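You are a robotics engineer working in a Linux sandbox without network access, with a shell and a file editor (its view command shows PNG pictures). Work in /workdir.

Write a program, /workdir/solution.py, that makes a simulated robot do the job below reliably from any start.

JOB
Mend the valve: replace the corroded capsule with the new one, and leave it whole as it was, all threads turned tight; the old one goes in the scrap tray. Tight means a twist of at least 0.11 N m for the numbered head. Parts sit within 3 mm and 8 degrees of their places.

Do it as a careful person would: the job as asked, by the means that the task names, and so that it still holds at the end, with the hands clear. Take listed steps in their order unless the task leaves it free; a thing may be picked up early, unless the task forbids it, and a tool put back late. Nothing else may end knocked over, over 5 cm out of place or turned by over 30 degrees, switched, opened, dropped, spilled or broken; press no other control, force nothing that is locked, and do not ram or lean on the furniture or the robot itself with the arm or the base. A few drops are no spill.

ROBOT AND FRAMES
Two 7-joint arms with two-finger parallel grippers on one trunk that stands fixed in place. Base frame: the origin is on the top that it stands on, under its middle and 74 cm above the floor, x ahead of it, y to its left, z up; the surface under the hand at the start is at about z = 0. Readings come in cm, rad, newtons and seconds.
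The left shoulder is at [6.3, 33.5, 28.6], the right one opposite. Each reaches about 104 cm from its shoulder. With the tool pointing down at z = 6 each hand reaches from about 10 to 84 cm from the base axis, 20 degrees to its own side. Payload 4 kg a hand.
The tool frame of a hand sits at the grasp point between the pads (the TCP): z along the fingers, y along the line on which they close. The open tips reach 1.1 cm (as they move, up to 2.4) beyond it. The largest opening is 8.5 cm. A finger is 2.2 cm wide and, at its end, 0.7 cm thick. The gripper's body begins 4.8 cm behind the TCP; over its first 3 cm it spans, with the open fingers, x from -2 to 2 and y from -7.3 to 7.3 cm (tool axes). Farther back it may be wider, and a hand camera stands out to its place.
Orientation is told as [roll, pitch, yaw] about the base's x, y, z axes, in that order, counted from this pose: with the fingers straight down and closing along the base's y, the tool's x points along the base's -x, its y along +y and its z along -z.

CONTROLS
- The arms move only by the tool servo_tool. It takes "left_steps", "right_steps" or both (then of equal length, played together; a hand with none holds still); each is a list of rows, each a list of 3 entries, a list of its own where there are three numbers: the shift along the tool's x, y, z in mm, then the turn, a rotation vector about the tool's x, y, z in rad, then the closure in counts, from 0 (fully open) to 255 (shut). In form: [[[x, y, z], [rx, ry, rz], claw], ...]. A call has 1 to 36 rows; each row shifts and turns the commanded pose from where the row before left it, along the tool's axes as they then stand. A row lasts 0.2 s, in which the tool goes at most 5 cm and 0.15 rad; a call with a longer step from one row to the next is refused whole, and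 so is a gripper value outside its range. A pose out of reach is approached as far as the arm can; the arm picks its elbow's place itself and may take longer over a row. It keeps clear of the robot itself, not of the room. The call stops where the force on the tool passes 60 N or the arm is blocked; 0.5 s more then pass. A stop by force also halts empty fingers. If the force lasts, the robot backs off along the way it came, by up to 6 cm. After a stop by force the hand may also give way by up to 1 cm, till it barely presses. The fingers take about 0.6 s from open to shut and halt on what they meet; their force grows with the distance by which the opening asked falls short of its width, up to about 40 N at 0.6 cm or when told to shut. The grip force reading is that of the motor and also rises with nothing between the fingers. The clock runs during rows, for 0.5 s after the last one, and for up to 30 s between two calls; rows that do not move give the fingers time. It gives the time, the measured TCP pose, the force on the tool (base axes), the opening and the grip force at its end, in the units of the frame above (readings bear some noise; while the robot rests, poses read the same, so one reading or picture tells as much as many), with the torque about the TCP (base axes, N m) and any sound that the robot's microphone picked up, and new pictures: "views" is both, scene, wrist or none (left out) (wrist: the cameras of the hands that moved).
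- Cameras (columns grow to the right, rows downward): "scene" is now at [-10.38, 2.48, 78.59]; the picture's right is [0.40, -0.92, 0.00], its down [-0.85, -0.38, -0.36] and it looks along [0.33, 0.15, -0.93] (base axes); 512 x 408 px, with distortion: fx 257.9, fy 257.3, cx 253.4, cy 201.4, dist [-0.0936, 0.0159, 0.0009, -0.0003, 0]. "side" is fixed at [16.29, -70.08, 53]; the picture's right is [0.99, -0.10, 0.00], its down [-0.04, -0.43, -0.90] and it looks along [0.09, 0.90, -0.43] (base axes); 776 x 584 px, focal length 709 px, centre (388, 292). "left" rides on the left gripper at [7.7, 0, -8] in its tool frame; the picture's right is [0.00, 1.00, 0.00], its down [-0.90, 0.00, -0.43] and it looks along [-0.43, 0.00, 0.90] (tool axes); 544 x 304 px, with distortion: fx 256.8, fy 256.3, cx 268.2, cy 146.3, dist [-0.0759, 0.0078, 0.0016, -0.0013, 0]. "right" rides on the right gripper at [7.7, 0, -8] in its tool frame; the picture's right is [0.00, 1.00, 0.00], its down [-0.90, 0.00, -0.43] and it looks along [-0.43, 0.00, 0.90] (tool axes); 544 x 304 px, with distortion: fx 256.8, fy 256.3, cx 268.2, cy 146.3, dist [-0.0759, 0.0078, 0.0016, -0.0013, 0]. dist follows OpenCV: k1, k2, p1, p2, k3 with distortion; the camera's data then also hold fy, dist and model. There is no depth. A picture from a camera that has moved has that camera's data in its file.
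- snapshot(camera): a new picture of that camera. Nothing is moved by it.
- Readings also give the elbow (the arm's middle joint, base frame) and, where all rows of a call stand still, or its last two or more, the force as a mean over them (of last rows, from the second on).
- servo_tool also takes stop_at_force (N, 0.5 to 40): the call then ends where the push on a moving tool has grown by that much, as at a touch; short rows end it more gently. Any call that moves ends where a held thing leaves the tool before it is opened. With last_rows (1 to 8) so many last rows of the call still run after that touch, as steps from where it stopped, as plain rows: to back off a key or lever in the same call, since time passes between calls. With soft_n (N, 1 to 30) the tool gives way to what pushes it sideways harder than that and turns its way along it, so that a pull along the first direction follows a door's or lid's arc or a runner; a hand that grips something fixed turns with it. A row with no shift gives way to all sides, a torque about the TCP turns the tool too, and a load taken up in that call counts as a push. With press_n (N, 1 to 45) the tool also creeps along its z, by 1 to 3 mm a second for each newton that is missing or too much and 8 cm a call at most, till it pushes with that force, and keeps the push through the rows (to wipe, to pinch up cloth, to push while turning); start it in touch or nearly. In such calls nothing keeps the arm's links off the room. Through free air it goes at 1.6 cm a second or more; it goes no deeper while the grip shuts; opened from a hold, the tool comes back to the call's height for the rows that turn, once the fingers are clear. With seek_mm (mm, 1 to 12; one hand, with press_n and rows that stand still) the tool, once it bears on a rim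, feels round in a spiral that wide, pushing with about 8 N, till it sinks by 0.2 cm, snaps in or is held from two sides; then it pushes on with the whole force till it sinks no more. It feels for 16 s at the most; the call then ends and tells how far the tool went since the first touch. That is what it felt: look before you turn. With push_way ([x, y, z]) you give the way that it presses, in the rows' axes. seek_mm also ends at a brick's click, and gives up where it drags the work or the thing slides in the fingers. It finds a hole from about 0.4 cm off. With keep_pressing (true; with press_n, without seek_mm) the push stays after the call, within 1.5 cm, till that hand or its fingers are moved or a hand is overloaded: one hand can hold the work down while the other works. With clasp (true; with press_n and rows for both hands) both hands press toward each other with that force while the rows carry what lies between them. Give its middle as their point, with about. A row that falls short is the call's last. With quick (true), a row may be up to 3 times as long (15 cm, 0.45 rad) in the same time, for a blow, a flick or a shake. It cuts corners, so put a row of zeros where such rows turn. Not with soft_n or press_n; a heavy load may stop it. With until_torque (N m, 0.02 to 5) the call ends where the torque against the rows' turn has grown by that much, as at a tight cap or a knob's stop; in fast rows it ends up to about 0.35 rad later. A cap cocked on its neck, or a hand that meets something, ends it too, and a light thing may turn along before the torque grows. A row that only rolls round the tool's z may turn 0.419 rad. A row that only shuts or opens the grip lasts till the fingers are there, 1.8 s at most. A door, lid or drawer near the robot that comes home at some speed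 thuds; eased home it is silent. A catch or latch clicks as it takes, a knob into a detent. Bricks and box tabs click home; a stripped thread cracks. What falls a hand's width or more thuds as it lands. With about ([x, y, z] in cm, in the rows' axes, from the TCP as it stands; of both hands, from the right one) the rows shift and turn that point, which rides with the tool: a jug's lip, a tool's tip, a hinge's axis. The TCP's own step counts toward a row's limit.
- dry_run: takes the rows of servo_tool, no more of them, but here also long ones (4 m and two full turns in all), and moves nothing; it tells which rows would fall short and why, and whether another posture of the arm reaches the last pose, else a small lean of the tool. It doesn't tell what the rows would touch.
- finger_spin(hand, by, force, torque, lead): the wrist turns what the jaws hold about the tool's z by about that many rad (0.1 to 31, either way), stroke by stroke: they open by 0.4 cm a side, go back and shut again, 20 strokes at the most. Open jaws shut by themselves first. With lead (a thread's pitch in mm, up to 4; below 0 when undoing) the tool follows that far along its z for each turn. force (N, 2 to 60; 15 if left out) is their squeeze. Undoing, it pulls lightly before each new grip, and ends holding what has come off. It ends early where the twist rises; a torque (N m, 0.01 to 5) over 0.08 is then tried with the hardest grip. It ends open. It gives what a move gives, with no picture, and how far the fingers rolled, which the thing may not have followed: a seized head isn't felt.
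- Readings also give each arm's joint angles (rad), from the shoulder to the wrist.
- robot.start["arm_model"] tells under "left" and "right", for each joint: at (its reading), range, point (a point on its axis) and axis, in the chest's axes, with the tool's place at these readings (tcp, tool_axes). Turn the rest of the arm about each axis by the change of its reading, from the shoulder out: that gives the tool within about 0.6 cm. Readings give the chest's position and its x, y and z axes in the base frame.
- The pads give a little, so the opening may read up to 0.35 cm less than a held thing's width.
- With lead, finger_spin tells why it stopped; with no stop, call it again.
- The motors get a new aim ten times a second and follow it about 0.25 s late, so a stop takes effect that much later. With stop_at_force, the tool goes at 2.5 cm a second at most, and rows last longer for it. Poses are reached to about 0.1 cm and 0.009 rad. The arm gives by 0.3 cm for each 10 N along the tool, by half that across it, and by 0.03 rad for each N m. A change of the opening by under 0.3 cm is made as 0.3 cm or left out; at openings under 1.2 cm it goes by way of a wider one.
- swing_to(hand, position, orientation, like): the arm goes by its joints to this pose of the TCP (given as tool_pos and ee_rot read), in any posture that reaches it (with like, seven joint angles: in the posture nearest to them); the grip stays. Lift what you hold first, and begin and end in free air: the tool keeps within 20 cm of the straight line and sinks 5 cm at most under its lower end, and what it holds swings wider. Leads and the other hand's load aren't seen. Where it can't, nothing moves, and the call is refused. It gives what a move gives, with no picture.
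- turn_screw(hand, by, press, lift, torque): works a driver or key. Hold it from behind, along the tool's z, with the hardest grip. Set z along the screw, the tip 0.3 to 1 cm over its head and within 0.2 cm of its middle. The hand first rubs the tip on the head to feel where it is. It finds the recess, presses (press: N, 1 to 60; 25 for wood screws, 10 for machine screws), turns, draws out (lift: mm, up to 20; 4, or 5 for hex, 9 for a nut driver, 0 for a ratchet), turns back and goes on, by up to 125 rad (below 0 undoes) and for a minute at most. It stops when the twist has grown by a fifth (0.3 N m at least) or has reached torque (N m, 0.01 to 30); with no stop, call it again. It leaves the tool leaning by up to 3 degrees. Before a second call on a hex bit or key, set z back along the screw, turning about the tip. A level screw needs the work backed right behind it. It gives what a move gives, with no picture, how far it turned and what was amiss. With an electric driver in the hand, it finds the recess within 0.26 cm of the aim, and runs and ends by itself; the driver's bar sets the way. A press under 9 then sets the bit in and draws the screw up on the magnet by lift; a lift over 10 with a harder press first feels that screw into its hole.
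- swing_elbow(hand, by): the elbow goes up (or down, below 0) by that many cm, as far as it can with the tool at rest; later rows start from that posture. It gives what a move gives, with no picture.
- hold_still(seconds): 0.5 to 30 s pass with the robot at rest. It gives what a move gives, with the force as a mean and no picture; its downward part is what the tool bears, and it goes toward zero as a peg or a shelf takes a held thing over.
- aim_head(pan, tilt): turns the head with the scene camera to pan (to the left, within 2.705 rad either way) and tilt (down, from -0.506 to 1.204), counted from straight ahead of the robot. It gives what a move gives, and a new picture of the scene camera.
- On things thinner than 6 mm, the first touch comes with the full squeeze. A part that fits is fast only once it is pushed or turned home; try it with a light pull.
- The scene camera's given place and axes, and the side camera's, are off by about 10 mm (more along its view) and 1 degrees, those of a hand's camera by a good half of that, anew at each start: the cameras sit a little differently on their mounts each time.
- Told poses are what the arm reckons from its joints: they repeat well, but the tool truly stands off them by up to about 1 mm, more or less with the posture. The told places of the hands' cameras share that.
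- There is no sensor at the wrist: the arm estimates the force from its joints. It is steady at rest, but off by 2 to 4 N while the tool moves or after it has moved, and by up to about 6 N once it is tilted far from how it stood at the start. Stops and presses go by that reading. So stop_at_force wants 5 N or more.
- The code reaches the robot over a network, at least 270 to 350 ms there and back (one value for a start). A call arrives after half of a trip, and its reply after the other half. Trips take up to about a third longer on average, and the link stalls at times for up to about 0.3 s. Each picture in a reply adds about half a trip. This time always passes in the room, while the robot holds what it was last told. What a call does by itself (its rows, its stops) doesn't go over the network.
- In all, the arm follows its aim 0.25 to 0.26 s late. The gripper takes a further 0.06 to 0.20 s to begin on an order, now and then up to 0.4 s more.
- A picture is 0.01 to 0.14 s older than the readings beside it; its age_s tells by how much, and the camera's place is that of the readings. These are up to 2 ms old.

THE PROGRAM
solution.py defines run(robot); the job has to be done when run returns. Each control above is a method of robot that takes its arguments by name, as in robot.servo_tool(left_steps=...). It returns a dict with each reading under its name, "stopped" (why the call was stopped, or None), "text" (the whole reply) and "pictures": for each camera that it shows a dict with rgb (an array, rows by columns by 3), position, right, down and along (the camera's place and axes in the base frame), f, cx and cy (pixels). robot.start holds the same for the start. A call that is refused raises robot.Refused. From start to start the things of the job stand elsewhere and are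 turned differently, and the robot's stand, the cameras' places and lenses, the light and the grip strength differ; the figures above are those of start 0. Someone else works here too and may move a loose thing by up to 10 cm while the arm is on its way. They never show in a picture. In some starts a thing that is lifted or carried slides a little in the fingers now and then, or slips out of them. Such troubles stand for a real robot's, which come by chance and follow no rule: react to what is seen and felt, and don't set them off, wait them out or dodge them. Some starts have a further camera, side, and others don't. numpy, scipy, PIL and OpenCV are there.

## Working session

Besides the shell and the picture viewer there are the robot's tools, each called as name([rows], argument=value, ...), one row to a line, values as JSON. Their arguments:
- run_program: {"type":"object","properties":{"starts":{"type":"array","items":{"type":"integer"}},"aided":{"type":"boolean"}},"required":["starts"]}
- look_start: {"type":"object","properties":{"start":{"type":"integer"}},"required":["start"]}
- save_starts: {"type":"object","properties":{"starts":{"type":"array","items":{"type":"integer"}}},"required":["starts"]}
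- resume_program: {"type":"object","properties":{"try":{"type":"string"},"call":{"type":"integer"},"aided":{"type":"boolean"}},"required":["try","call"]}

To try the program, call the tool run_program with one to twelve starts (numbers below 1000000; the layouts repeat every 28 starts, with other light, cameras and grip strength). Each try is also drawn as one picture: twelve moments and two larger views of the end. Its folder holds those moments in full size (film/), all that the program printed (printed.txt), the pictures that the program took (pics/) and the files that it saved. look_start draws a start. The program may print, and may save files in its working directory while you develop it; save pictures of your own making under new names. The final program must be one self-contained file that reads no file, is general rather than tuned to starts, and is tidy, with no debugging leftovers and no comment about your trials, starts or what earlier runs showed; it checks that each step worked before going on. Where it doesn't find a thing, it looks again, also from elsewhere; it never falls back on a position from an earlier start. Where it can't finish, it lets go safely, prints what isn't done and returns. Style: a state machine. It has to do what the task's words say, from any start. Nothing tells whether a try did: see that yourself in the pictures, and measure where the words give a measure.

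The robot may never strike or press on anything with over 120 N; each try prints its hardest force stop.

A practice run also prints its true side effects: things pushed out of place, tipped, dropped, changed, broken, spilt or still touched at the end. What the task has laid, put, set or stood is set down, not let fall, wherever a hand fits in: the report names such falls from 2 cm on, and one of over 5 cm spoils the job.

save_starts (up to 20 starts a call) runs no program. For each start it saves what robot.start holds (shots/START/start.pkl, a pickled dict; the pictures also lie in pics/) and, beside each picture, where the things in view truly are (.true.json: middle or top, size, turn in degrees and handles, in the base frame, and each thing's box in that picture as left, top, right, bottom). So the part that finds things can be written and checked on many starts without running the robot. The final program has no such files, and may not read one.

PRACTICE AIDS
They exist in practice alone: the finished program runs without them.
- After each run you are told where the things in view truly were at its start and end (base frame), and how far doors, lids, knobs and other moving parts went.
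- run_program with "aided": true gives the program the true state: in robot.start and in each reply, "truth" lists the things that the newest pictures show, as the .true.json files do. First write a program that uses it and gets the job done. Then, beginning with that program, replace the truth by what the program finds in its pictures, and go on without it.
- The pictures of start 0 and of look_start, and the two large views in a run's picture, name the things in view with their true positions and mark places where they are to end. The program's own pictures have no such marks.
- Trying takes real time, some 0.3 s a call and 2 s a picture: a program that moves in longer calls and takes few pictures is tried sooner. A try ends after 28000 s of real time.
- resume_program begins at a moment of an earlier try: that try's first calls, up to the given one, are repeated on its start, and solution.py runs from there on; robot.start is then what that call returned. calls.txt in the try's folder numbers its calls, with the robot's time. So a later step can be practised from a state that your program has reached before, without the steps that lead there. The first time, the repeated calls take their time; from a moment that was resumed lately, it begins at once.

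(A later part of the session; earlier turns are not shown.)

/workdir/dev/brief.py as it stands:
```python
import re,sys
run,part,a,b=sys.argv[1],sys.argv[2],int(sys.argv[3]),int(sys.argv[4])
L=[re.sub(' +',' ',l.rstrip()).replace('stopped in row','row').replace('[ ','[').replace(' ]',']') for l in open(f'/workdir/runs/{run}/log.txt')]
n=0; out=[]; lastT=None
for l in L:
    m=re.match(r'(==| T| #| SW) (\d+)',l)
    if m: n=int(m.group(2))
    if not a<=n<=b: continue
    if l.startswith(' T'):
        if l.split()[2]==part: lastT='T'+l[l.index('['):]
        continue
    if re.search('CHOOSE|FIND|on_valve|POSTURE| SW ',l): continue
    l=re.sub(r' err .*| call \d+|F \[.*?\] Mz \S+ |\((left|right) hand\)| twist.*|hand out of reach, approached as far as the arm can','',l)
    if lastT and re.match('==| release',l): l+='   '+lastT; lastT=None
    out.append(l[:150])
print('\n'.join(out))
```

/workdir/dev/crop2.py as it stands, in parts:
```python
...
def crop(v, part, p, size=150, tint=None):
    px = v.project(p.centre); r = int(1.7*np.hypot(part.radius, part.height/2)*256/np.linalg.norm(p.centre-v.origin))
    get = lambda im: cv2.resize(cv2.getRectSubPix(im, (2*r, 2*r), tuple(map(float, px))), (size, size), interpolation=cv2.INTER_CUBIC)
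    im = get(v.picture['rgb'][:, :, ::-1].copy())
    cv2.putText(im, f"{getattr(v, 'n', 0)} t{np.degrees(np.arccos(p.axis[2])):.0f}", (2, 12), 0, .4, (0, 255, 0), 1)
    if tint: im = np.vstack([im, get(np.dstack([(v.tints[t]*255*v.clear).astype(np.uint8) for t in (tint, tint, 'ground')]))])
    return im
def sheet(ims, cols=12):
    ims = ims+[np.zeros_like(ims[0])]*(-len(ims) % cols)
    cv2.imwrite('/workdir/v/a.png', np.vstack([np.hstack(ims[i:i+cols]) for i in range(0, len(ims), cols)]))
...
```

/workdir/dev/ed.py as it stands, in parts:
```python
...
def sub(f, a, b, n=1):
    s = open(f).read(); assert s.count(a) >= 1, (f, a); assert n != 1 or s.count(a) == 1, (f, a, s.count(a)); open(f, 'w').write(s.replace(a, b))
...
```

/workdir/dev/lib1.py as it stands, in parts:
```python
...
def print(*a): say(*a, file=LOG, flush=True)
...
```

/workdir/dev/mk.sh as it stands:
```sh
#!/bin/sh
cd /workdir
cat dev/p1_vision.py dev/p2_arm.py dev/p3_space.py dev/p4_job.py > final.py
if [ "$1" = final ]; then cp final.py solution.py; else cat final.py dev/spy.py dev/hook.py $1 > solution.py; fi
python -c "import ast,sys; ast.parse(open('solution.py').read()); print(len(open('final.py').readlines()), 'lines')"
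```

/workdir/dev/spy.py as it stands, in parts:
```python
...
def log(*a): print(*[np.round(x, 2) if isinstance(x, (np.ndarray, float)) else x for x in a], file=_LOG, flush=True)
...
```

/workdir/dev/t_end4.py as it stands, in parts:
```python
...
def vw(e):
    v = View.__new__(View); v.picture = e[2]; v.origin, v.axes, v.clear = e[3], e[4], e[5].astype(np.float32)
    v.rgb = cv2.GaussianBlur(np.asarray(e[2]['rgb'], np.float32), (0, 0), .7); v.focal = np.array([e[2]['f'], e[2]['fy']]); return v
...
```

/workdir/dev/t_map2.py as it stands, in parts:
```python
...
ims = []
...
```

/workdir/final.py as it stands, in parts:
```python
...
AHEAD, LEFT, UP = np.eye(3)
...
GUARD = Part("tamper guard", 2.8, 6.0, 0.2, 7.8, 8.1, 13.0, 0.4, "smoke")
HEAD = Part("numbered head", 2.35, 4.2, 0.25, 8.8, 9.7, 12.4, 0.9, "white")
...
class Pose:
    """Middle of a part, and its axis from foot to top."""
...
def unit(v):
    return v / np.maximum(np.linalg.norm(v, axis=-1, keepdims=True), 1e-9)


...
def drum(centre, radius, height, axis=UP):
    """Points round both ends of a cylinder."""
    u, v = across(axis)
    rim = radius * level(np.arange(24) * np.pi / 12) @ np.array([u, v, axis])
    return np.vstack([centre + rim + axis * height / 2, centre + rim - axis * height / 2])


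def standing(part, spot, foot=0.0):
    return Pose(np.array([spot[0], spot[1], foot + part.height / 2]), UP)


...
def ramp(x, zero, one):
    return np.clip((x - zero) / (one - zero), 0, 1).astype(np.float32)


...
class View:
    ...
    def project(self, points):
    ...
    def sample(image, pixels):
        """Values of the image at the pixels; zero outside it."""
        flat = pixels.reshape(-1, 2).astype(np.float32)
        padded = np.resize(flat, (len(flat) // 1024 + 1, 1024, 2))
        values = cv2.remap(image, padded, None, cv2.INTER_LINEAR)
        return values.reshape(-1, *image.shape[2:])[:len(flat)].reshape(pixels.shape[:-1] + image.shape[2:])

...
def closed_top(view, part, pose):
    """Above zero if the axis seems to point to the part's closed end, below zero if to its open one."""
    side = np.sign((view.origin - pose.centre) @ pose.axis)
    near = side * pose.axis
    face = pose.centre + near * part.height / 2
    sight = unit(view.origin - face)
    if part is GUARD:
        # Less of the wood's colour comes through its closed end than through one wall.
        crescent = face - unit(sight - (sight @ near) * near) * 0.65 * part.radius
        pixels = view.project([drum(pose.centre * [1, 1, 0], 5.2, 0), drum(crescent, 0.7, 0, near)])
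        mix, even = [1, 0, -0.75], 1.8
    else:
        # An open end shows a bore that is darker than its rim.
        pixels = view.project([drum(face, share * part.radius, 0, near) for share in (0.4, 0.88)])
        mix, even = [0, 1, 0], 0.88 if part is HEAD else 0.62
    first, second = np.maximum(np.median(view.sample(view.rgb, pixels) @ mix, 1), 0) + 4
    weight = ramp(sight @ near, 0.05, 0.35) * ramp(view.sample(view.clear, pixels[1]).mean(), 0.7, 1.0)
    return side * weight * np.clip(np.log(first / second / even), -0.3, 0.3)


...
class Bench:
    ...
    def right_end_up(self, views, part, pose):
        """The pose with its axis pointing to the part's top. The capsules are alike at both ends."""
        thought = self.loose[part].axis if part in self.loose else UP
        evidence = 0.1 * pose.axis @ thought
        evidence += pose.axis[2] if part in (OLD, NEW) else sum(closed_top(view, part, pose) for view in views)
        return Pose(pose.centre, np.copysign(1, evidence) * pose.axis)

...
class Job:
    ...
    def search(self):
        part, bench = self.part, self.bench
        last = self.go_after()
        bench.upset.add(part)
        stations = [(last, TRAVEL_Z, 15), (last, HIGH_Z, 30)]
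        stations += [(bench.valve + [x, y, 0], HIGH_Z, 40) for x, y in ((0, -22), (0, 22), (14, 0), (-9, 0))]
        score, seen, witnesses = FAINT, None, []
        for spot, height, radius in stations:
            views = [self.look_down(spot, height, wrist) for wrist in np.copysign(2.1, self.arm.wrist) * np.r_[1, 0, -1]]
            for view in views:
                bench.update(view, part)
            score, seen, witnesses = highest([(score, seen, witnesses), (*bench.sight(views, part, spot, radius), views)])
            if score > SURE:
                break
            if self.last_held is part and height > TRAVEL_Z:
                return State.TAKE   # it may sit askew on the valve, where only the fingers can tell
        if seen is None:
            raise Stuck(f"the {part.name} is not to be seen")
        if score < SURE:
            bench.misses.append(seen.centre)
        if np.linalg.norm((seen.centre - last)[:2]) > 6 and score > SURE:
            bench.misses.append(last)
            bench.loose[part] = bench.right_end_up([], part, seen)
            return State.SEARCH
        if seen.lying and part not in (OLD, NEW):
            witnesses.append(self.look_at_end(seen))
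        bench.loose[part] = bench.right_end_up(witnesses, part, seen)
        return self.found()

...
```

View /workdir/v/a.png

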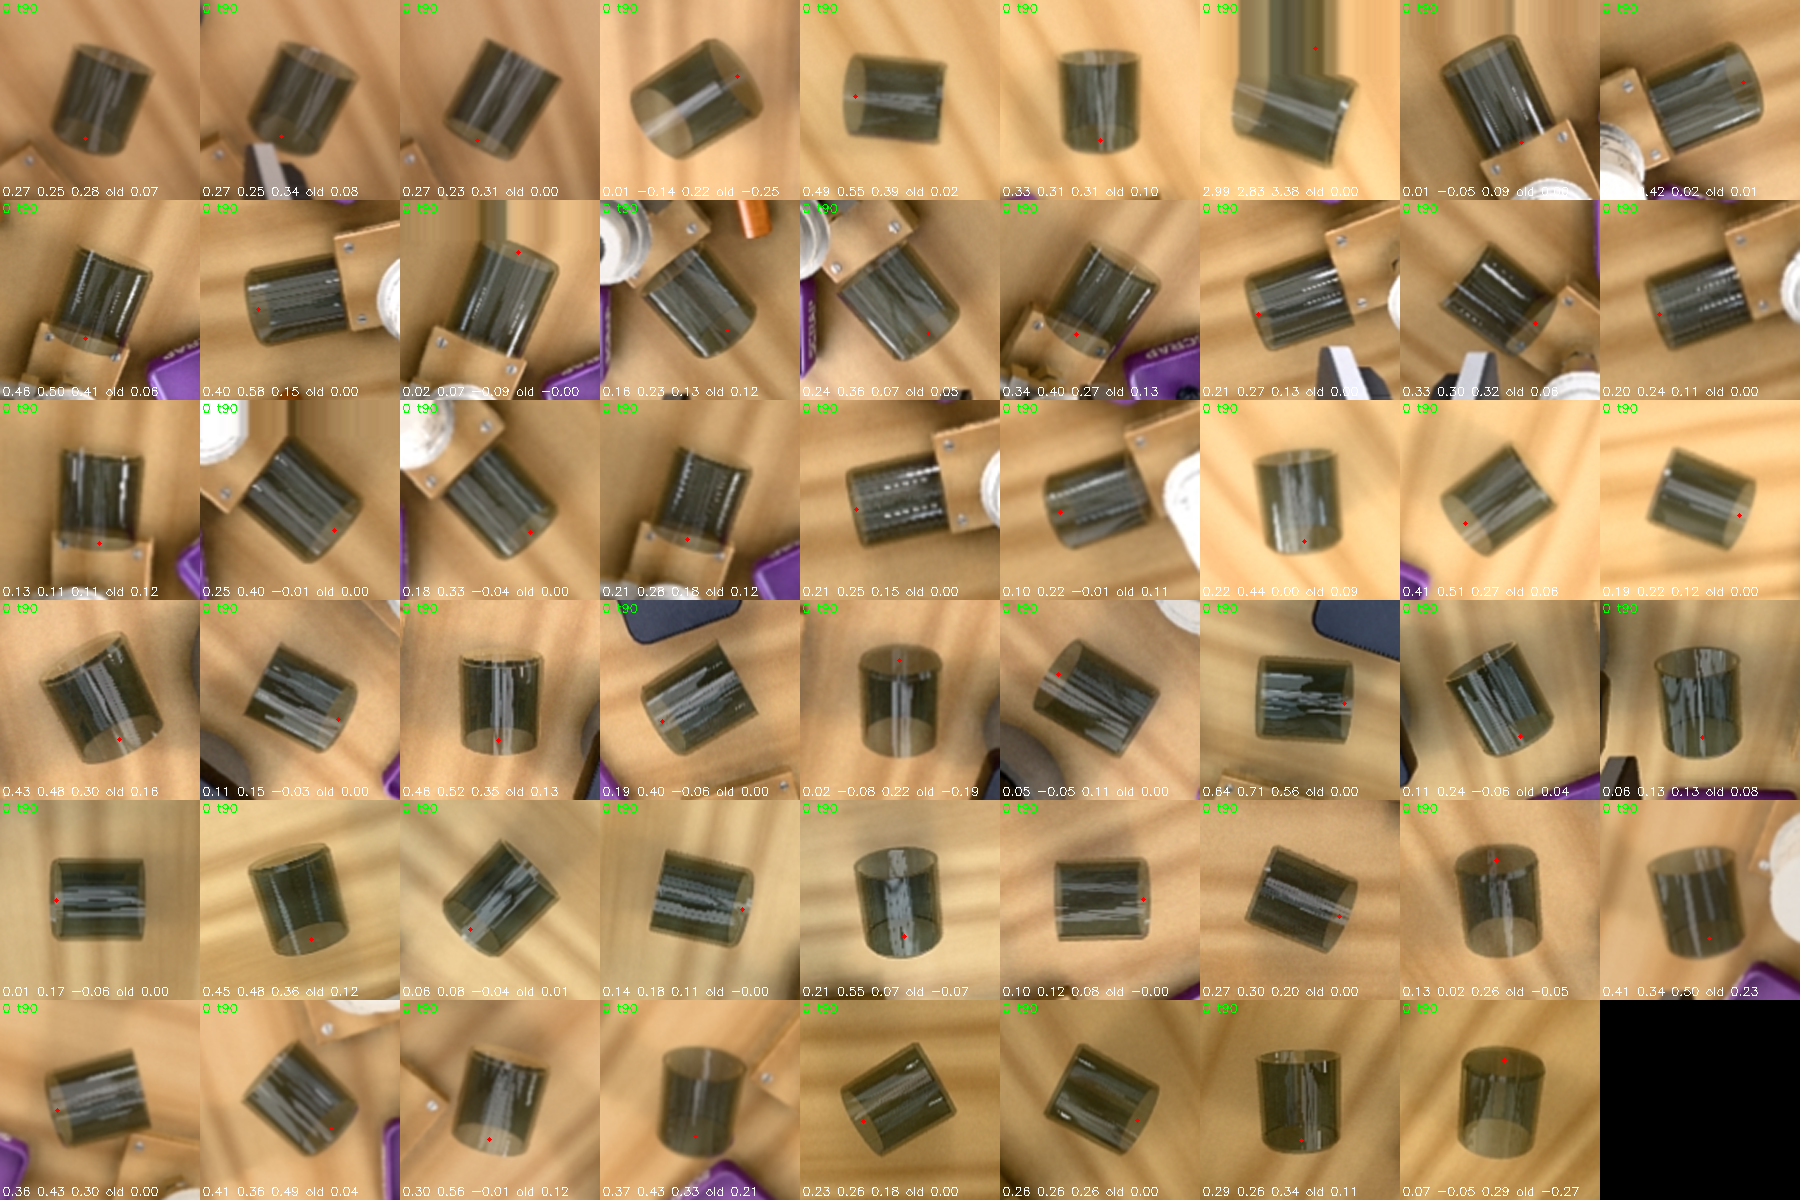

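```bash
cd /workdir/dev && cat > t_end5.py <<'E'
from t_end4 import *
rows=[]
for i, e in enumerate([e for e in D if abs(e[7][2]) < .5]):
    v = vw(e); p = Pose(e[6], e[7]); side = np.sign((v.origin-p.centre)@p.axis); near = side*p.axis
    c = unit(v.origin-p.centre-3*near)@near
    if c < .1: continue
    r = []
    for share in (.45, .6):
        px = v.project([drum(p.centre+s*3*near, share*2.8, 0, near) for s in (-1, 1)])
        for k in (0, .3, .5):
            a, b = np.median(v.sample(v.rgb, px)@[1, 0, -k], 1).clip(0)+4; r.append(np.log(a/b))
    print(i, e[0], e[1], np.round(near[:2],1), round(c, 2), np.array(r), v.sample(v.clear, px).mean().round(2))
E
python t_end5.py
```

```text
0 027_start1 82 [-0.8 -0.6] 0.17 [-0.25 -0.27 -0.26 -0.31 -0.3  -0.3 ] 1.0
1 027_start1 316 [-0.8 -0.6] 0.21 [-0.37 -0.34 -0.3  -0.34 -0.31 -0.29] 0.82
3 027_start1 359 [0.8 0.6] 0.32 [0.24 0.19 0.12 0.18 0.14 0.08] 1.0
5 027_start6 457 [-0.5 -0.9] 0.18 [-0.32 -0.31 -0.31 -0.28 -0.29 -0.32] 1.0
9 028_start2 80 [-0. -1.] 0.11 [-0.4  -0.42 -0.44 -0.43 -0.45 -0.46] 1.0
12 028_start2 281 [-0.  1.] 0.17 [-0.11 -0.13 -0.14 -0.13 -0.17 -0.22] 1.0
14 028_start2 412 [-0. -1.] 0.18 [-0.26 -0.29 -0.32 -0.35 -0.36 -0.36] 1.0
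16 028_start2 564 [ 0.1 -1. ] 0.11 [-0.33 -0.35 -0.34 -0.34 -0.39 -0.41] 1.0
18 028_start2 571 [ 0. -1.] 0.17 [-0.14 -0.17 -0.13 -0.18 -0.18 -0.16] 0.97
21 028_start2 577 [ 0. -1.] 0.17 [-0.16 -0.18 -0.19 -0.17 -0.17 -0.17] 1.0
23 028_start2 594 [0. 1.] 0.16 [ 0.    0.01  0.    0.02  0.02 -0.04] 1.0
24 028_start6 528 [0.6 0.8] 0.15 [ 0.02 -0.06 -0.12  0.02 -0.08 -0.12] 1.0
25 028_start6 530 [-0.6 -0.8] 0.11 [-0.24 -0.28 -0.33 -0.24 -0.26 -0.3 ] 1.0
27 029_start8 74 [ 0.2 -1. ] 0.21 [-0.32 -0.31 -0.32 -0.3  -0.34 -0.39] 1.0
29 029_start8 96 [ 0.2 -1. ] 0.18 [-0.33 -0.34 -0.37 -0.32 -0.36 -0.4 ] 1.0
31 029_start8 101 [ 0.2 -1. ] 0.4 [0.2  0.17 0.14 0.21 0.16 0.09] 1.0
34 029_start8 623 [-0.2  1. ] 0.13 [ 0.02 -0.01 -0.04  0.04 -0.03 -0.14] 1.0
35 029_start8 627 [-0.2  1. ] 0.37 [-0.11 -0.1  -0.07 -0.12 -0.15 -0.14] 1.0
37 029_start8 651 [-1.   0.1] 0.17 [-0.37 -0.38 -0.41 -0.36 -0.38 -0.4 ] 1.0
38 029_start8 653 [ 1.  -0.1] 0.1 [ 0.01 -0.01 -0.03 -0.04 -0.07 -0.08] 1.0
40 029_start8 657 [ 1.  -0.1] 0.37 [ 0.09  0.02 -0.07 -0.15 -0.16 -0.18] 1.0
43 029_start8 738 [-0.4 -0.9] 0.4 [0.31 0.27 0.22 0.26 0.23 0.18] 1.0
44 031_start12 832 [-0.5  0.9] 0.28 [-0.5  -0.48 -0.47 -0.5  -0.49 -0.47] 1.0
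47 031_start12 847 [ 0.5 -0.9] 0.17 [ 0.04 -0.06 -0.15 -0.05 -0.13 -0.21] 1.0
48 031_start12 849 [-0.5  0.9] 0.4 [-0.32 -0.32 -0.34 -0.33 -0.35 -0.36] 1.0
51 034_start212 352 [ 0.5 -0.9] 0.16 [-0.28 -0.26 -0.26 -0.28 -0.27 -0.29] 1.0
52 034_start212 354 [-0.5  0.9] 0.38 [0.31 0.25 0.19 0.31 0.25 0.2 ] 1.0
```

```bash
cd /workdir/dev && cat > t_end6.py <<'E'
from t_end4 import *
L = [e for e in D if abs(e[7][2]) < .5]; ims=[]
for i in (27,29,31,34,35,37,38,40,43,47,48,52):
    e = L[i]; v = vw(e); v.n = e[1]; print(i, e[1], e[6], e[7], v.origin); ims.append(crop(v, GUARD, Pose(e[6], e[7]), 320))
sheet(ims, 6)
E
python t_end6.py
```

```text
27 74 [12.07 -1.18  2.8 ] [-0.23  0.97  0.  ] [20.52 -8.48 30.54]
29 96 [12.08 -1.15  2.8 ] [-0.2   0.98  0.  ] [16.   -8.53 30.63]
31 101 [12.04 -1.07  2.8 ] [-0.23  0.97  0.  ] [ 16.13 -15.73  30.56]
34 623 [12.03 -1.31  2.8 ] [-0.24  0.97  0.  ] [15.99  6.7  31.13]
35 627 [12.07 -1.23  2.8 ] [-0.22  0.98  0.  ] [12.33 13.58 31.16]
37 651 [36.14 -8.27  2.8 ] [ 1.   -0.07  0.  ] [28.28 -5.48 31.14]
38 653 [35.85 -8.29  2.8 ] [-1.    0.07  0.  ] [42.25 -3.05 31.04]
40 657 [35.94 -8.26  2.8 ] [ 1.   -0.06  0.  ] [ 50.13 -10.1   31.12]
43 738 [ 32.84 -11.1    2.8 ] [0.4  0.92 0.  ] [ 26.43 -24.69  30.56]
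47 847 [17.32  1.77  2.8 ] [-0.46  0.89  0.  ] [22.87 -4.06 30.2 ]
48 849 [17.42  1.69  2.8 ] [-0.47  0.88  0.  ] [ 9.25 14.13 30.2 ]
52 354 [36.97 11.68  2.8 ] [-0.46  0.89  0.  ] [29.65 24.07 30.58]
```

View /workdir/v/a.png

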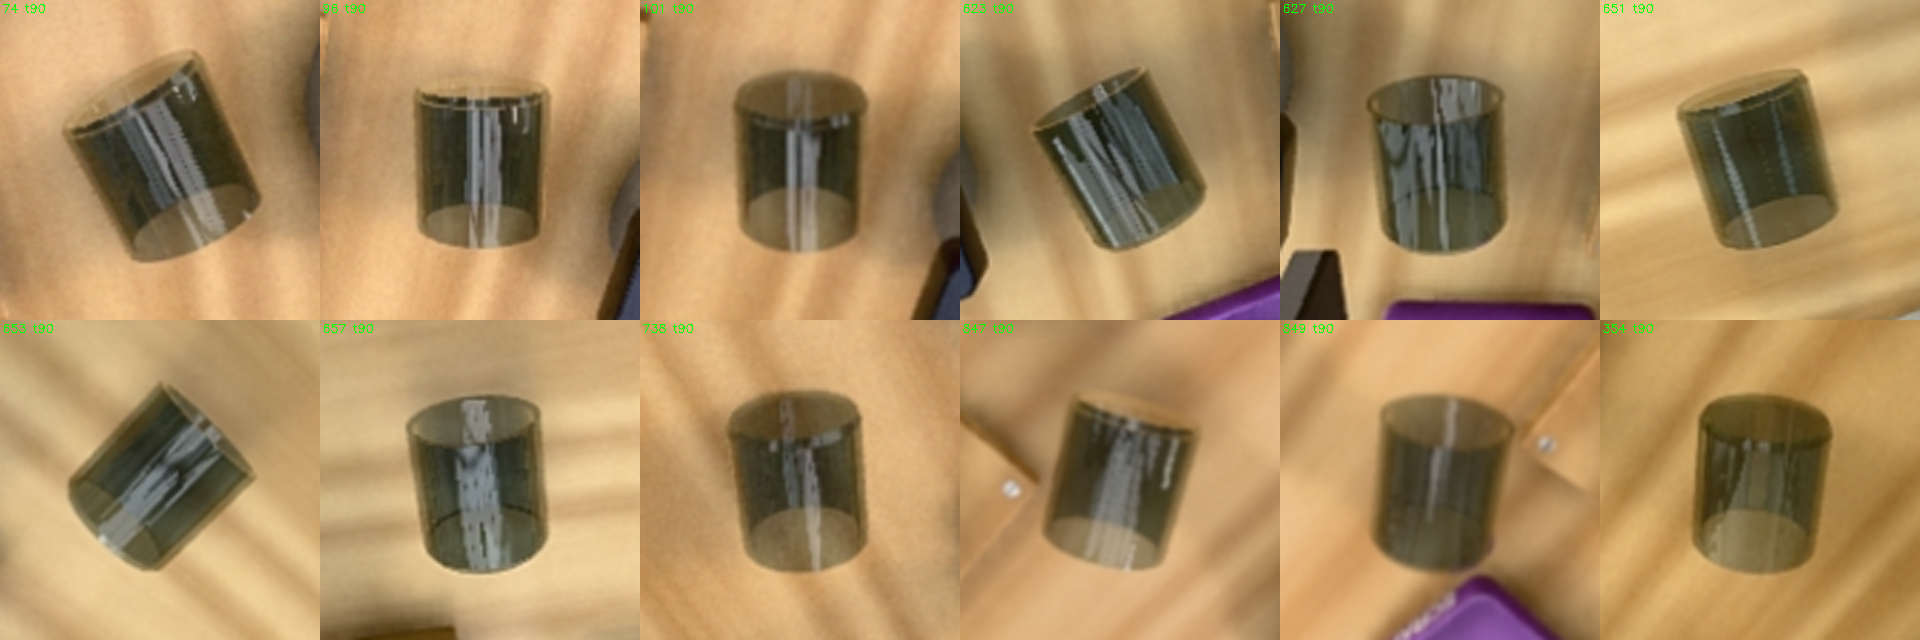

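```bash
cd /workdir/dev && cat > t_end5.py <<'E'
from t_end4 import *
rows=[]
L=[e for e in D if abs(e[7][2]) < .5]
for i, e in enumerate(L):
    v = vw(e); p = Pose(e[6], e[7]); side = np.sign((v.origin-p.centre)@p.axis); near = side*p.axis
    far = p.centre-3*near
    c = unit(v.origin-far)@near
    r = []
    px = v.project([drum(p.centre*[1,1,0], 5.2, 0), drum(far, .55*2.8, 0, near), drum(p.centre, 1.5, 0)])
    if v.sample(v.clear, px[1]).mean() < .9: continue
    for k in (0, .5, .75, 1):
        a, b, m = np.median(v.sample(v.rgb, px)@[1, 0, -k], 1).clip(0)+4; r += [a/b]
    for k in (0, .5, .75):
        a, b, m = np.percentile(v.sample(v.rgb, px)@[1, 0, -k], 40, axis=1).clip(0)+4; r += [b/m]
    rows.append((e[0], np.round(near[:2]).tolist(), np.round(p.centre[:2]/3).tolist(), i, e[1], round(c, 2), np.array(r)))
for r in sorted(rows, key=lambda r: (r[0], r[2], r[1])): print(*r)
E
python t_end5.py
```

```text
027_start1 [-1.0, -1.0] [4.0, -4.0] 0 82 0.35 [2.11 2.17 2.25 2.31 1.21 1.3  1.39]
027_start1 [-1.0, -1.0] [4.0, -4.0] 2 340 0.16 [1.65 1.68 1.73 1.77 1.31 1.57 1.85]
027_start1 [1.0, 1.0] [4.0, -4.0] 3 359 0.49 [1.41 1.48 1.54 1.62 1.89 1.95 1.95]
027_start6 [-1.0, -1.0] [6.0, -5.0] 5 457 0.37 [2.14 2.25 2.34 2.35 1.26 1.36 1.44]
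027_start6 [-1.0, -1.0] [7.0, -9.0] 6 655 0.18 [1.74 1.67 1.62 1.48 1.11 1.32 1.63]
027_start6 [-1.0, 1.0] [8.0, -6.0] 4 436 0.27 [1.69 1.78 1.81 1.9  1.72 1.8  1.93]
028_start2 [-0.0, -1.0] [8.0, -6.0] 9 80 0.32 [1.6  1.66 1.71 1.87 1.56 1.7  1.91]
028_start2 [-0.0, -1.0] [8.0, -6.0] 11 223 0.11 [1.48 1.49 1.48 1.48 1.13 1.51 1.91]
028_start2 [-0.0, -1.0] [8.0, -6.0] 14 412 0.36 [1.48 1.55 1.6  1.73 1.53 1.73 1.94]
028_start2 [0.0, -1.0] [8.0, -6.0] 16 564 0.29 [1.68 1.73 1.78 1.75 1.77 1.83 1.97]
028_start2 [0.0, -1.0] [8.0, -6.0] 18 571 0.31 [1.45 1.48 1.55 1.64 1.67 1.95 2.31]
028_start2 [0.0, -1.0] [8.0, -6.0] 21 577 0.31 [1.54 1.6  1.63 1.69 1.59 1.77 2.09]
028_start2 [-0.0, 1.0] [8.0, -6.0] 7 73 0.12 [1.35 1.47 1.55 1.6  1.35 1.64 2.08]
028_start2 [0.0, 1.0] [8.0, -6.0] 8 75 0.27 [1.6  1.75 1.95 2.29 1.17 1.39 1.6 ]
028_start2 [-0.0, 1.0] [8.0, -6.0] 10 83 0.22 [1.49 1.69 1.91 2.26 1.48 1.67 1.86]
028_start2 [-0.0, 1.0] [8.0, -6.0] 12 281 0.36 [1.78 1.85 2.03 2.29 0.9  1.1  1.38]
028_start2 [0.0, 1.0] [8.0, -6.0] 13 316 0.28 [1.58 1.65 1.86 2.17 1.1  1.32 1.49]
028_start2 [0.0, 1.0] [8.0, -6.0] 15 561 0.14 [1.47 1.6  1.71 1.86 1.33 1.75 2.12]
028_start2 [0.0, 1.0] [8.0, -6.0] 17 569 0.11 [1.45 1.56 1.64 1.71 1.52 1.9  2.11]
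028_start2 [-0.0, 1.0] [8.0, -6.0] 19 573 0.18 [1.48 1.66 1.82 1.94 1.43 1.64 1.95]
028_start2 [-0.0, 1.0] [8.0, -6.0] 20 575 0.2 [1.53 1.66 1.84 2.01 1.33 1.52 1.78]
028_start2 [0.0, 1.0] [8.0, -6.0] 22 580 0.08 [1.47 1.58 1.7  1.77 1.29 1.6  1.99]
028_start2 [0.0, 1.0] [8.0, -6.0] 23 594 0.3 [1.76 1.86 1.96 2.2  1.13 1.34 1.72]
028_start6 [-1.0, -1.0] [8.0, -6.0] 25 530 0.31 [1.49 1.55 1.62 1.75 1.57 1.77 1.96]
028_start6 [-1.0, -1.0] [8.0, -6.0] 26 532 0.23 [1.58 1.64 1.68 1.81 1.86 1.83 1.92]
028_start6 [1.0, 1.0] [8.0, -6.0] 24 528 0.35 [1.63 1.87 2.   2.57 1.16 1.48 1.6 ]
029_start8 [0.0, -1.0] [4.0, -0.0] 27 74 0.39 [1.6  1.68 1.74 1.77 1.93 2.   2.1 ]
029_start8 [0.0, -1.0] [4.0, -0.0] 29 96 0.37 [1.48 1.55 1.63 1.68 2.29 2.35 2.31]
029_start8 [0.0, -1.0] [4.0, -0.0] 31 101 0.55 [1.42 1.48 1.51 1.57 2.38 2.34 2.36]
029_start8 [0.0, -1.0] [4.0, -0.0] 32 234 0.23 [1.71 1.74 1.81 1.77 1.8  2.06 2.35]
029_start8 [-0.0, 1.0] [4.0, -0.0] 28 94 0.23 [1.45 1.66 1.82 1.99 1.53 1.87 2.5 ]
029_start8 [-0.0, 1.0] [4.0, -0.0] 30 99 0.23 [1.33 1.6  1.8  2.17 1.6  1.96 2.33]
029_start8 [-0.0, 1.0] [4.0, -0.0] 34 623 0.32 [1.73 1.99 2.13 2.5  1.29 1.7  2.6 ]
029_start8 [-0.0, 1.0] [4.0, -0.0] 35 627 0.52 [1.75 1.97 2.23 2.77 1.2  1.51 1.93]
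029_start8 [-0.0, -1.0] [11.0, -4.0] 42 736 0.22 [1.77 1.84 1.84 1.83 2.05 2.01 1.93]
029_start8 [-0.0, -1.0] [11.0, -4.0] 43 738 0.54 [1.59 1.64 1.68 1.69 2.05 2.09 2.1 ]
029_start8 [0.0, 1.0] [11.0, -4.0] 41 730 0.1 [1.56 1.65 1.74 1.84 1.83 2.07 2.3 ]
029_start8 [-1.0, 0.0] [12.0, -3.0] 36 649 0.1 [1.63 1.7  1.68 1.64 1.81 2.05 2.69]
029_start8 [-1.0, 0.0] [12.0, -3.0] 37 651 0.36 [1.95 1.97 1.95 1.88 1.87 1.97 2.06]
029_start8 [1.0, -0.0] [12.0, -3.0] 38 653 0.3 [1.96 2.01 2.07 2.15 1.61 1.94 2.23]
029_start8 [1.0, -0.0] [12.0, -3.0] 39 655 0.16 [1.65 1.72 1.81 1.83 1.63 2.16 2.62]
029_start8 [1.0, -0.0] [12.0, -3.0] 40 657 0.52 [2.27 2.45 2.74 3.32 1.43 1.52 1.56]
031_start12 [0.0, -1.0] [6.0, 1.0] 47 847 0.36 [1.12 1.24 1.37 1.68 2.33 2.09 2.05]
031_start12 [-0.0, 1.0] [6.0, 1.0] 44 832 0.44 [2.52 2.32 2.32 2.32 1.14 1.22 1.31]
031_start12 [-0.0, 1.0] [6.0, 1.0] 45 842 0.16 [1.58 1.69 1.8  1.95 1.35 1.6  1.96]
031_start12 [-0.0, 1.0] [6.0, 1.0] 46 845 0.29 [2.12 2.08 2.07 1.99 1.13 1.44 1.75]
031_start12 [-0.0, 1.0] [6.0, 1.0] 48 849 0.54 [2.36 2.47 2.56 2.61 1.23 1.23 1.23]
034_start212 [0.0, -1.0] [12.0, 4.0] 51 352 0.36 [2.09 2.05 2.01 2.01 1.06 1.24 1.27]
034_start212 [-0.0, 1.0] [12.0, 4.0] 49 346 0.23 [1.58 1.6  1.62 1.62 1.48 1.61 1.79]
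034_start212 [-0.0, 1.0] [12.0, 4.0] 50 349 0.22 [1.57 1.59 1.61 1.62 1.42 1.6  1.62]
034_start212 [-0.0, 1.0] [12.0, 4.0] 52 354 0.53 [1.4  1.47 1.56 1.64 1.69 1.65 1.61]
```

```bash
cd /workdir && cat dev/ed.py && cat > /tmp/e.py <<'E'
import sys; sys.path.insert(0,'/workdir/dev')
from ed import *
sub(p1, '''    side = np.sign((view.origin - pose.centre) @ pose.axis)
    near = side * pose.axis
    face = pose.centre + near * part.height / 2
    sight = unit(view.origin - face)
    if part is GUARD:
        # Less of the wood's colour comes through its closed end than through one wall.
        crescent = face - unit(sight - (sight @ near) * near) * 0.65 * part.radius
        pixels = view.project([drum(pose.centre * [1, 1, 0], 5.2, 0), drum(crescent, 0.7, 0, near)])
        mix, even = [1, 0, -0.75], 1.8
    else:
        # An open end shows a bore that is darker than its rim.
        pixels = view.project([drum(face, share * part.radius, 0, near) for share in (0.4, 0.88)])
        mix, even = [0, 1, 0], 0.88 if part is HEAD else 0.62
    first, second = np.maximum(np.median(view.sample(view.rgb, pixels) @ mix, 1), 0) + 4
    weight = ramp(sight @ near, 0.05, 0.35) * ramp(view.sample(view.clear, pixels[1]).mean(), 0.7, 1.0)
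''', '''    side = np.sign((view.origin - pose.centre) @ pose.axis)
    if part is GUARD and pose.lying:
        side = -side    # its near end mirrors the top, and its far end shows through the wall
    face = pose.centre + side * pose.axis * part.height / 2
    sight = unit(view.origin - face)
    if part is GUARD:
        # Less of the wood's colour comes through its closed end than through one wall.
        patch = drum(face, 1.5, 0, pose.axis) if pose.lying else drum(face - 1.8 * unit(sight * [1, 1, 0]), 0.7, 0)
        pixels = view.project([drum(pose.centre * [1, 1, 0], 5.2, 0), patch])
        mix, even = [1, 0, -0.75], 1.83
    else:
        # An open end shows a bore that is darker than its rim.
        pixels = view.project([drum(face, share * part.radius, 0, pose.axis) for share in (0.4, 0.88)])
        mix, even = [0, 1, 0], 0.88 if part is HEAD else 0.62
    first, second = np.maximum(np.median(view.sample(view.rgb, pixels) @ mix, 1), 0) + 4
    weight = ramp(abs(sight @ pose.axis), 0.1, 0.38) * ramp(view.sample(view.clear, pixels[1]).mean(), 0.7, 1.0)
''')
sub(p3, '''        thought = self.loose[part].axis if part in self.loose else UP
        evidence = 0.1 * pose.axis @ thought
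''', '''        thought = self.loose.get(part, standing(part, pose.centre))
        evidence = (0.5 if thought.lying else 0.1) * pose.axis @ thought.axis
''')
sub(p4, '''            bench.loose[part] = bench.right_end_up([], part, seen)
''', '''            bench.loose[part] = standing(part, seen.centre)
''')
E
python /tmp/e.py && sh dev/mk.sh && cd dev && cat > t_end7.py <<'E'
from t_end4 import *
rows=[]
for i, e in enumerate(D):
    v = vw(e); p = Pose(e[6], e[7])
    if p.lying:
        a = p.axis*np.sign(p.axis@[.4,.9,0]); rows.append((e[0], np.round(p.centre[:2]/3).tolist(), round(float(closed_top(v, GUARD, Pose(p.centre, a))),2)))
    else: rows.append(('up' if p.axis[2]>0 else 'inv', [], round(float(closed_top(v, GUARD, p)),2)))
import itertools
for k, g in itertools.groupby(sorted(rows), key=lambda r: r[:2]): print(k, [x[2] for x in g])
E
python t_end7.py
```

```text
p1, p2, p3, p4 = ('/workdir/dev/'+n for n in ('p1_vision.py', 'p2_arm.py', 'p3_space.py', 'p4_job.py'))
def sub(f, a, b, n=1):
    s = open(f).read(); assert s.count(a) >= 1, (f, a); assert n != 1 or s.count(a) == 1, (f, a, s.count(a)); open(f, 'w').write(s.replace(a, b))
def between(f, a, b, new):
    s = open(f).read(); assert s.count(a) == 1, (f, a, s.count(a)); i = s.index(a); j = s.index(b, i+len(a)); open(f, 'w').write(s[:i]+new+s[j:])
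1428 lines
('027_start1', [4.0, -4.0]) [-0.01, 0.17, 0.19]
('027_start1', [4.0, -3.0]) [0.0]
('027_start6', [6.0, -5.0]) [0.25]
('027_start6', [7.0, -9.0]) [-0.03]
('027_start6', [8.0, -6.0]) [0.0]
('028_start2', [8.0, -6.0]) [-0.12, -0.12, -0.1, -0.09, -0.05, -0.05, -0.03, -0.03, -0.02, -0.01, -0.01, 0.0, 0.0, -0.0, 0.0, 0.01, 0.01]
('028_start6', [8.0, -6.0]) [-0.09, -0.09, -0.04]
('029_start8', [4.0, -0.0]) [-0.19, -0.19, -0.12, -0.11, -0.05, -0.01, 0.0, 0.0, 0.01]
('029_start8', [11.0, -4.0]) [-0.08, 0.0, 0.0]
('029_start8', [12.0, -3.0]) [-0.3, -0.09, -0.0, 0.0, 0.06]
('031_start12', [6.0, 1.0]) [-0.3, -0.28, -0.24, -0.09, 0.0]
('034_start212', [12.0, 4.0]) [0.05, 0.05, 0.08, 0.16]
('inv', []) [0.0, 0.01, 0.02, 0.11, 0.13, 0.14, 0.16, 0.17, 0.17, 0.18, 0.19, 0.19, 0.19, 0.22, 0.23, 0.23, 0.24, 0.24, 0.24, 0.25, 0.25, 0.25, 0.26, 0.27, 0.28, 0.28, 0.29, 0.29, 0.3, 0.3, 0.3, 0.3, 0.3, 0.3]
('up', []) [-0.03, 0.0, 0.0, 0.0, 0.0, 0.0, 0.05, 0.06, 0.1, 0.1, 0.11, 0.11, 0.12, 0.13, 0.13, 0.16, 0.16, 0.17, 0.18, 0.18, 0.2, 0.2, 0.21, 0.22, 0.23, 0.23, 0.23, 0.24, 0.25, 0.25, 0.25, 0.25, 0.25, 0.25, 0.25, 0.26, 0.26, 0.27, 0.27, 0.27, 0.28, 0.28, 0.29, 0.29, 0.3, 0.3, 0.3, 0.3, 0.3, 0.3, 0.3, 0.3, 0.3, 0.3, 0.3, 0.3, 0.3, 0.3, 0.3, 0.3, 0.3, 0.3, 0.3, 0.3, 0.3]
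```

```bash
cd /workdir && grep -n "^==" runs/034_start208/log.txt | grep -v CHOOSE | awk '{printf "%s:%s:%s ", $2, $3, $4}'; echo; python dev/brief.py 034_start208 capsule 215 480 | cut -c1-200 | head -150
```

```text
0:SURVEY:left 40:TAKE:tamper 47:PARK:tamper 56:TAKE:numbered 60:UNSCREW:numbered 95:PARK:numbered 104:TAKE:pressure 111:PARK:pressure 121:TAKE:corroded 128:SCRAP:corroded 137:FIND:new 139:PICK:new 151:RECOVER:new 159:FIND:new 159:SEARCH:new 165:PICK:new 177:PARK:new 186:FIND:new 186:SEARCH:new 192:PICK:new 205:PARK:new 209:RECOVER:new 217:FIND:new 217:SEARCH:new 224:PICK:new 236:PARK:new 240:RECOVER:new 248:FIND:new 248:SEARCH:new 254:PICK:new 262:SEARCH:new 268:PICK:new 276:SEARCH:new 282:PICK:new 295:PARK:new 305:FIND:new 305:SEARCH:new 311:PICK:new 319:SEARCH:new 325:SEARCH:new 331:PICK:new 343:PARK:new 352:FIND:new 352:SEARCH:new 360:PICK:new 372:PARK:new 382:FIND:new 382:SEARCH:new 388:PICK:new 400:PARK:new 411:FIND:new 411:SEARCH:new 417:PICK:new 429:FIT:new 437:FIND:pressure 439:PICK:pressure 451:FIT:pressure 459:FIND:numbered 461:PICK:numbered 473:FIT:numbered 480:SCREW:numbered 526:FIND:tamper 529:PICK:tamper 541:FIT:tamper 546:SNAP:tamper 563:INSPECT:right 
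== 217 SEARCH new capsule right 563.6
 sight new 3 15 1.75 [17.65 25.65 1. 0.38 0.92 0.]
== 224 PICK new capsule right 583.1
 plan -0.1 [17.79 25.99 2.83 -0.2 -0.2 0.97 2. 1.5 3.44 1.46]
 sight new 1 4 1.89 [17.69 25.62 1. 0.38 0.92 0.]
 held [-0.06 -0. 1.82] [0.98 -0. -0.2]
== 236 PARK new capsule right 617.5   T[17.9, 26.1, 20.1] -23.0 90
 plan -0.5 [16.02 22.06 3.11 -0.2 0. 0.75 2. 1.5 11.27 2.84]
 held [-0.06 -0. 1.91] [0.98 -0. -0.2]
 # 240 r 627.9 [16.02, 21.89, 7.14] [0.004, -0.003, -1.946] w 1.25 row 30 : the held thing left the tool
== 240 RECOVER new capsule right 627.9   T[15.9, 21.8, 1.0] 164.0 90
 release [16.01 21.84 3.63]
== 248 SEARCH new capsule right 643.4
 sight new 3 15 1.88 [15.83 21.85 1. 0.29 0.96 0.]
== 254 PICK new capsule right 659.8
 plan -0.1 [15.94 22.2 2.83 -0.12 -0.2 0.93 2. 1.5 3.44 1.99]
 # 257 r 667.5 [16.05, 22.72, 21.97] [-0.002, -0.143, -1.859] w 3.53 ['right : row 24 (row 24: the arm would meet the other arm; short by 0.0 cm and 0
 # 259 r 670.6 [16.12, 22.71, 22.01] [0.002, -0.131, -1.857] w 3.53 ['right : row 5 (row 5: the arm would meet the other arm; short by 0.0 cm and 0.07
 # 260 r 671.6 [16.12, 22.71, 22.01] [0.002, -0.131, -1.857] w 3.53 ['right : row 1 (row 1: the arm would meet the other arm; short by 0.1 cm and 0.07
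== 262 SEARCH new capsule right 674.1
 sight new 3 15 1.71 [15.83 21.85 1. 0.27 0.96 0.]
== 268 PICK new capsule right 691.5
 plan -0.1 [15.94 22.21 2.83 -0.11 -0.2 0.93 2. 1.5 3.44 1.88]
 # 271 r 699.2 [16.07, 22.76, 21.98] [0.0, -0.125, -1.845] w 3.53 ['right : row 24 (row 24: the arm would meet the other arm; short by 0.0 cm and 0.07
 # 273 r 702.3 [16.08, 22.8, 22.05] [0.004, -0.131, -1.845] w 3.53 ['right : row 5 (row 5: the arm would meet the other arm; short by 0.0 cm and 0.07 
 # 274 r 703.3 [16.07, 22.8, 22.04] [0.004, -0.131, -1.845] w 3.53 ['right : row 1 (row 1: the arm would meet the other arm; short by 0.1 cm and 0.07 
== 276 SEARCH new capsule right 705.8
 sight new 3 15 1.74 [15.86 21.86 1. 0.28 0.96 0.]
== 282 PICK new capsule right 723.0
 plan -0.1 [15.86 21.86 2.78 -1.68 0. 0.74 3.2 1.5 11.1 2.66]
 sight new 1 4 1.76 [15.9 21.9 1. 0.31 0.95 0.]
 held [0.06 -0. 1.83] [0.03 -1. 0.]
== 295 PARK new capsule right 761.2   T[16.1, 21.9, 20.2] 161.0 90
 plan -0.5 [20. 19.94 2.83 0.2 0. 0.72 3.2 1.5 13.16 3.04]
 held [0.06 -0. 1.82] [0.03 -1. 0.]
 # 301 r 778.9 [20.06, 19.96, 2.86] [0.004, -0.002, -1.621] w 3.19 row 6 : TOUCH
 release [20.07 20.01 -0.56]   T[20.1, 19.9, 1.0] -93.0 90
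 sight new 1 4 1.98 [19.95 19.96 1. -0.99 0.1 0.]
== 305 SEARCH new capsule right 783.9
 sight new 3 15 1.74 [20.01 19.97 1. 1. -0.06 0.]
== 311 PICK new capsule right 801.3
 plan -0.1 [19.32 20.01 2.89 1.75 -0.35 0.64 2. 1.5 3.34 1.4]
 sight new 1 4 0.0 None
== 319 SEARCH new capsule right 824.7   T[13.3, 19.3, 1.0] -79.0 90
 sight new 3 15 1.92 [13.25 19.36 1. 0.98 0.18 0.]
== 325 SEARCH new capsule right 839.2
 sight new 3 15 1.73 [13.26 19.36 1. 0.98 0.18 0.]
== 331 PICK new capsule right 853.6
 plan -0.1 [13.62 19.43 2.83 -1.25 -0.2 0.77 2. 1.5 3.44 2.26]
 sight new 1 4 1.99 [13.18 19.33 1. -0.98 -0.19 0.]
 held [-0.08 0. 1.97] [-0.98 0.01 0.2]
== 343 PARK new capsule right 890.0   T[13.7, 19.4, 20.1] -79.0 90
 plan -0.5 [28.92 19.98 3.27 2.2 0. 0.78 2. 1.5 12.55 2.52]
 held [-0.08 0. 2.01] [-0.98 0.01 0.2]
 # 348 r 910.1 [28.92, 20.0, 3.23] [-0.003, -0.002, 0.234] w 1.97 row 7 : TOUCH
 release [29. 20.01 -0.38]   T[28.8, 20.0, 1.0] 104.0 90
 sight new 1 4 1.87 [28.85 20.03 1. 0.97 0.25 0.]
== 352 SEARCH new capsule right 915.0
 sight new 3 15 1.8 [28.82 20. 1. 0.97 0.24 0.]
== 360 PICK new capsule left 942.8
 plan -0.1 [28.82 20. 2.66 0.78 0. 0.15 2. 1.5 9.12 1.26]
 sight new 1 4 2.0 [28.82 20.04 1. 0.97 0.24 0.]
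 held [-0.05 -0. 1.69] [1. 0. 0.]
== 372 PARK new capsule left 975.9   T[28.8, 20.0, 20.5] 104.0 90
 plan -0.5 [13.96 -11.03 2.69 -1. 0. 0.55 2. 1.5 11.19 3.02]
 held [-0.05 -0. 1.76] [1. 0. 0.]
 # 378 l 994.4 [13.86, -10.96, 2.71] [0.002, -0.002, 0.742] w 1.97 row 7 : TOUCH
 release [13.9 -10.92 -0.65]   T[13.9, -11.0, 1.0] -48.0 90
 sight new 1 4 1.84 [13.84 -10.91 1. -0.72 -0.69 0.]
== 382 SEARCH new capsule left 999.4
 sight new 3 15 1.76 [13.85 -10.97 1. 0.74 0.67 0.]
== 388 PICK new capsule left 1015.4
 plan -0.1 [14.36 -10.51 2.89 2.13 -0.35 0.28 2. 1.5 3.34 3.91]
 sight new 1 4 1.77 [13.86 -11.01 1. -0.75 -0.67 0.]
 held [0.01 -0. 2.04] [-0.94 -0.01 0.34]
== 400 PARK new capsule left 1046.2   T[14.6, -10.3, 20.0] -48.0 90
 plan -0.5 [11.7 -12.25 2.88 -1.84 1. 0.77 2. 1.5 5.7 2.79]
 held [-0.02 0. 2.06] [-0.94 -0.01 0.34]
 # 407 l 1070.0 [11.59, -12.34, 2.76] [-0.005, 0.998, -0.147] w 1.97 row 6 : TOUCH
 release [9.89 -12.1 0.03]   T[10.3, -12.1, 1.6] 116.0 180
 sight new 1 4 1.94 [10.38 -12.19 1.6 0. 0. -1.]
== 411 SEARCH new capsule left 1075.1
 sight new 3 15 1.82 [10.24 -12.07 1.6 0. 0. 1.]
== 417 PICK new capsule left 1090.8
 plan -0.1 [10.24 -12.07 4.16 -1. 0. 0.59 2. 1.5 0.16 2.84]
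 sight new 1 4 1.98 [10.25 -12.05 1.6 0. 0. 1.]
 held [-0.06 -0. 2.55] [-0. -0. -1.]
== 429 FIT new capsule left 1125.6   T[10.2, -12.0, 19.6] 116.0 180
 held [-0.06 -0. 2.55] [-0. -0. -1.]
 # 433 l 1133.9 [22.98, 8.89, 12.95] [0.003, -0.004, 1.367] w 1.97 row 10 : TOUCH
 release [22.99 8.96 8.8]   T[23.0, 8.9, 10.4] 156.0 180
 sight pressure 1 13 1.94 [17.07 -1.94 0.85 0. 0. 1.]
== 439 PICK pressure cup left 1141.1
 plan -0.1 [17.07 -1.94 2.61 -1.2 0. 0.39 2.8 1.5 0.12 2.07]
 sight pressure 1 4 1.88 [17.05 -1.93 0.85 0. 0. 1.]
 held [-0.03 -0. 1.77] [-0. -0. -1.]
== 451 FIT pressure cup left 1172.1
 held [-0.03 -0. 1.71] [-0. -0. -1.]
 # 455 l 1179.7 [23.05, 8.88, 13.34] [0.005, 0.002, 1.365] w 2.83 row 10 : TOUCH
 release [23.05 8.91 10.78]
 sight numbered 1 13 2.0 [33.97 -18.97 2.1 0. 0. 1.]
== 461 PICK numbered head left 1188.5
 plan -0.1 [33.97 -18.97 3.38 -0.8 0. 0.8 4.7 1.5 0.13 4.64]
 sight numbered 1 4 1.83 [33.97 -18.95 2.1 0. 0. 1.]
 held [-0. 0. 1.22] [0. -0. -1.]
== 473 FIT numbered head left 1218.4
 held [-0. 0. 1.25] [0. -0. -1.]
 # 477 l 1227.9 [22.99, 8.96, 13.14] [0.005, 0.0, 1.819] w 4.56 row 16 : TOUCH
 # 479 l 1232.3 [22.95, 8.95, 13.09] [0.004, -0.004, 0.819] w 4.56 row 5 : TOUCH
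 release [22.95 8.96 9.74]
== 480 SCREW numbered head left 1233.5
```

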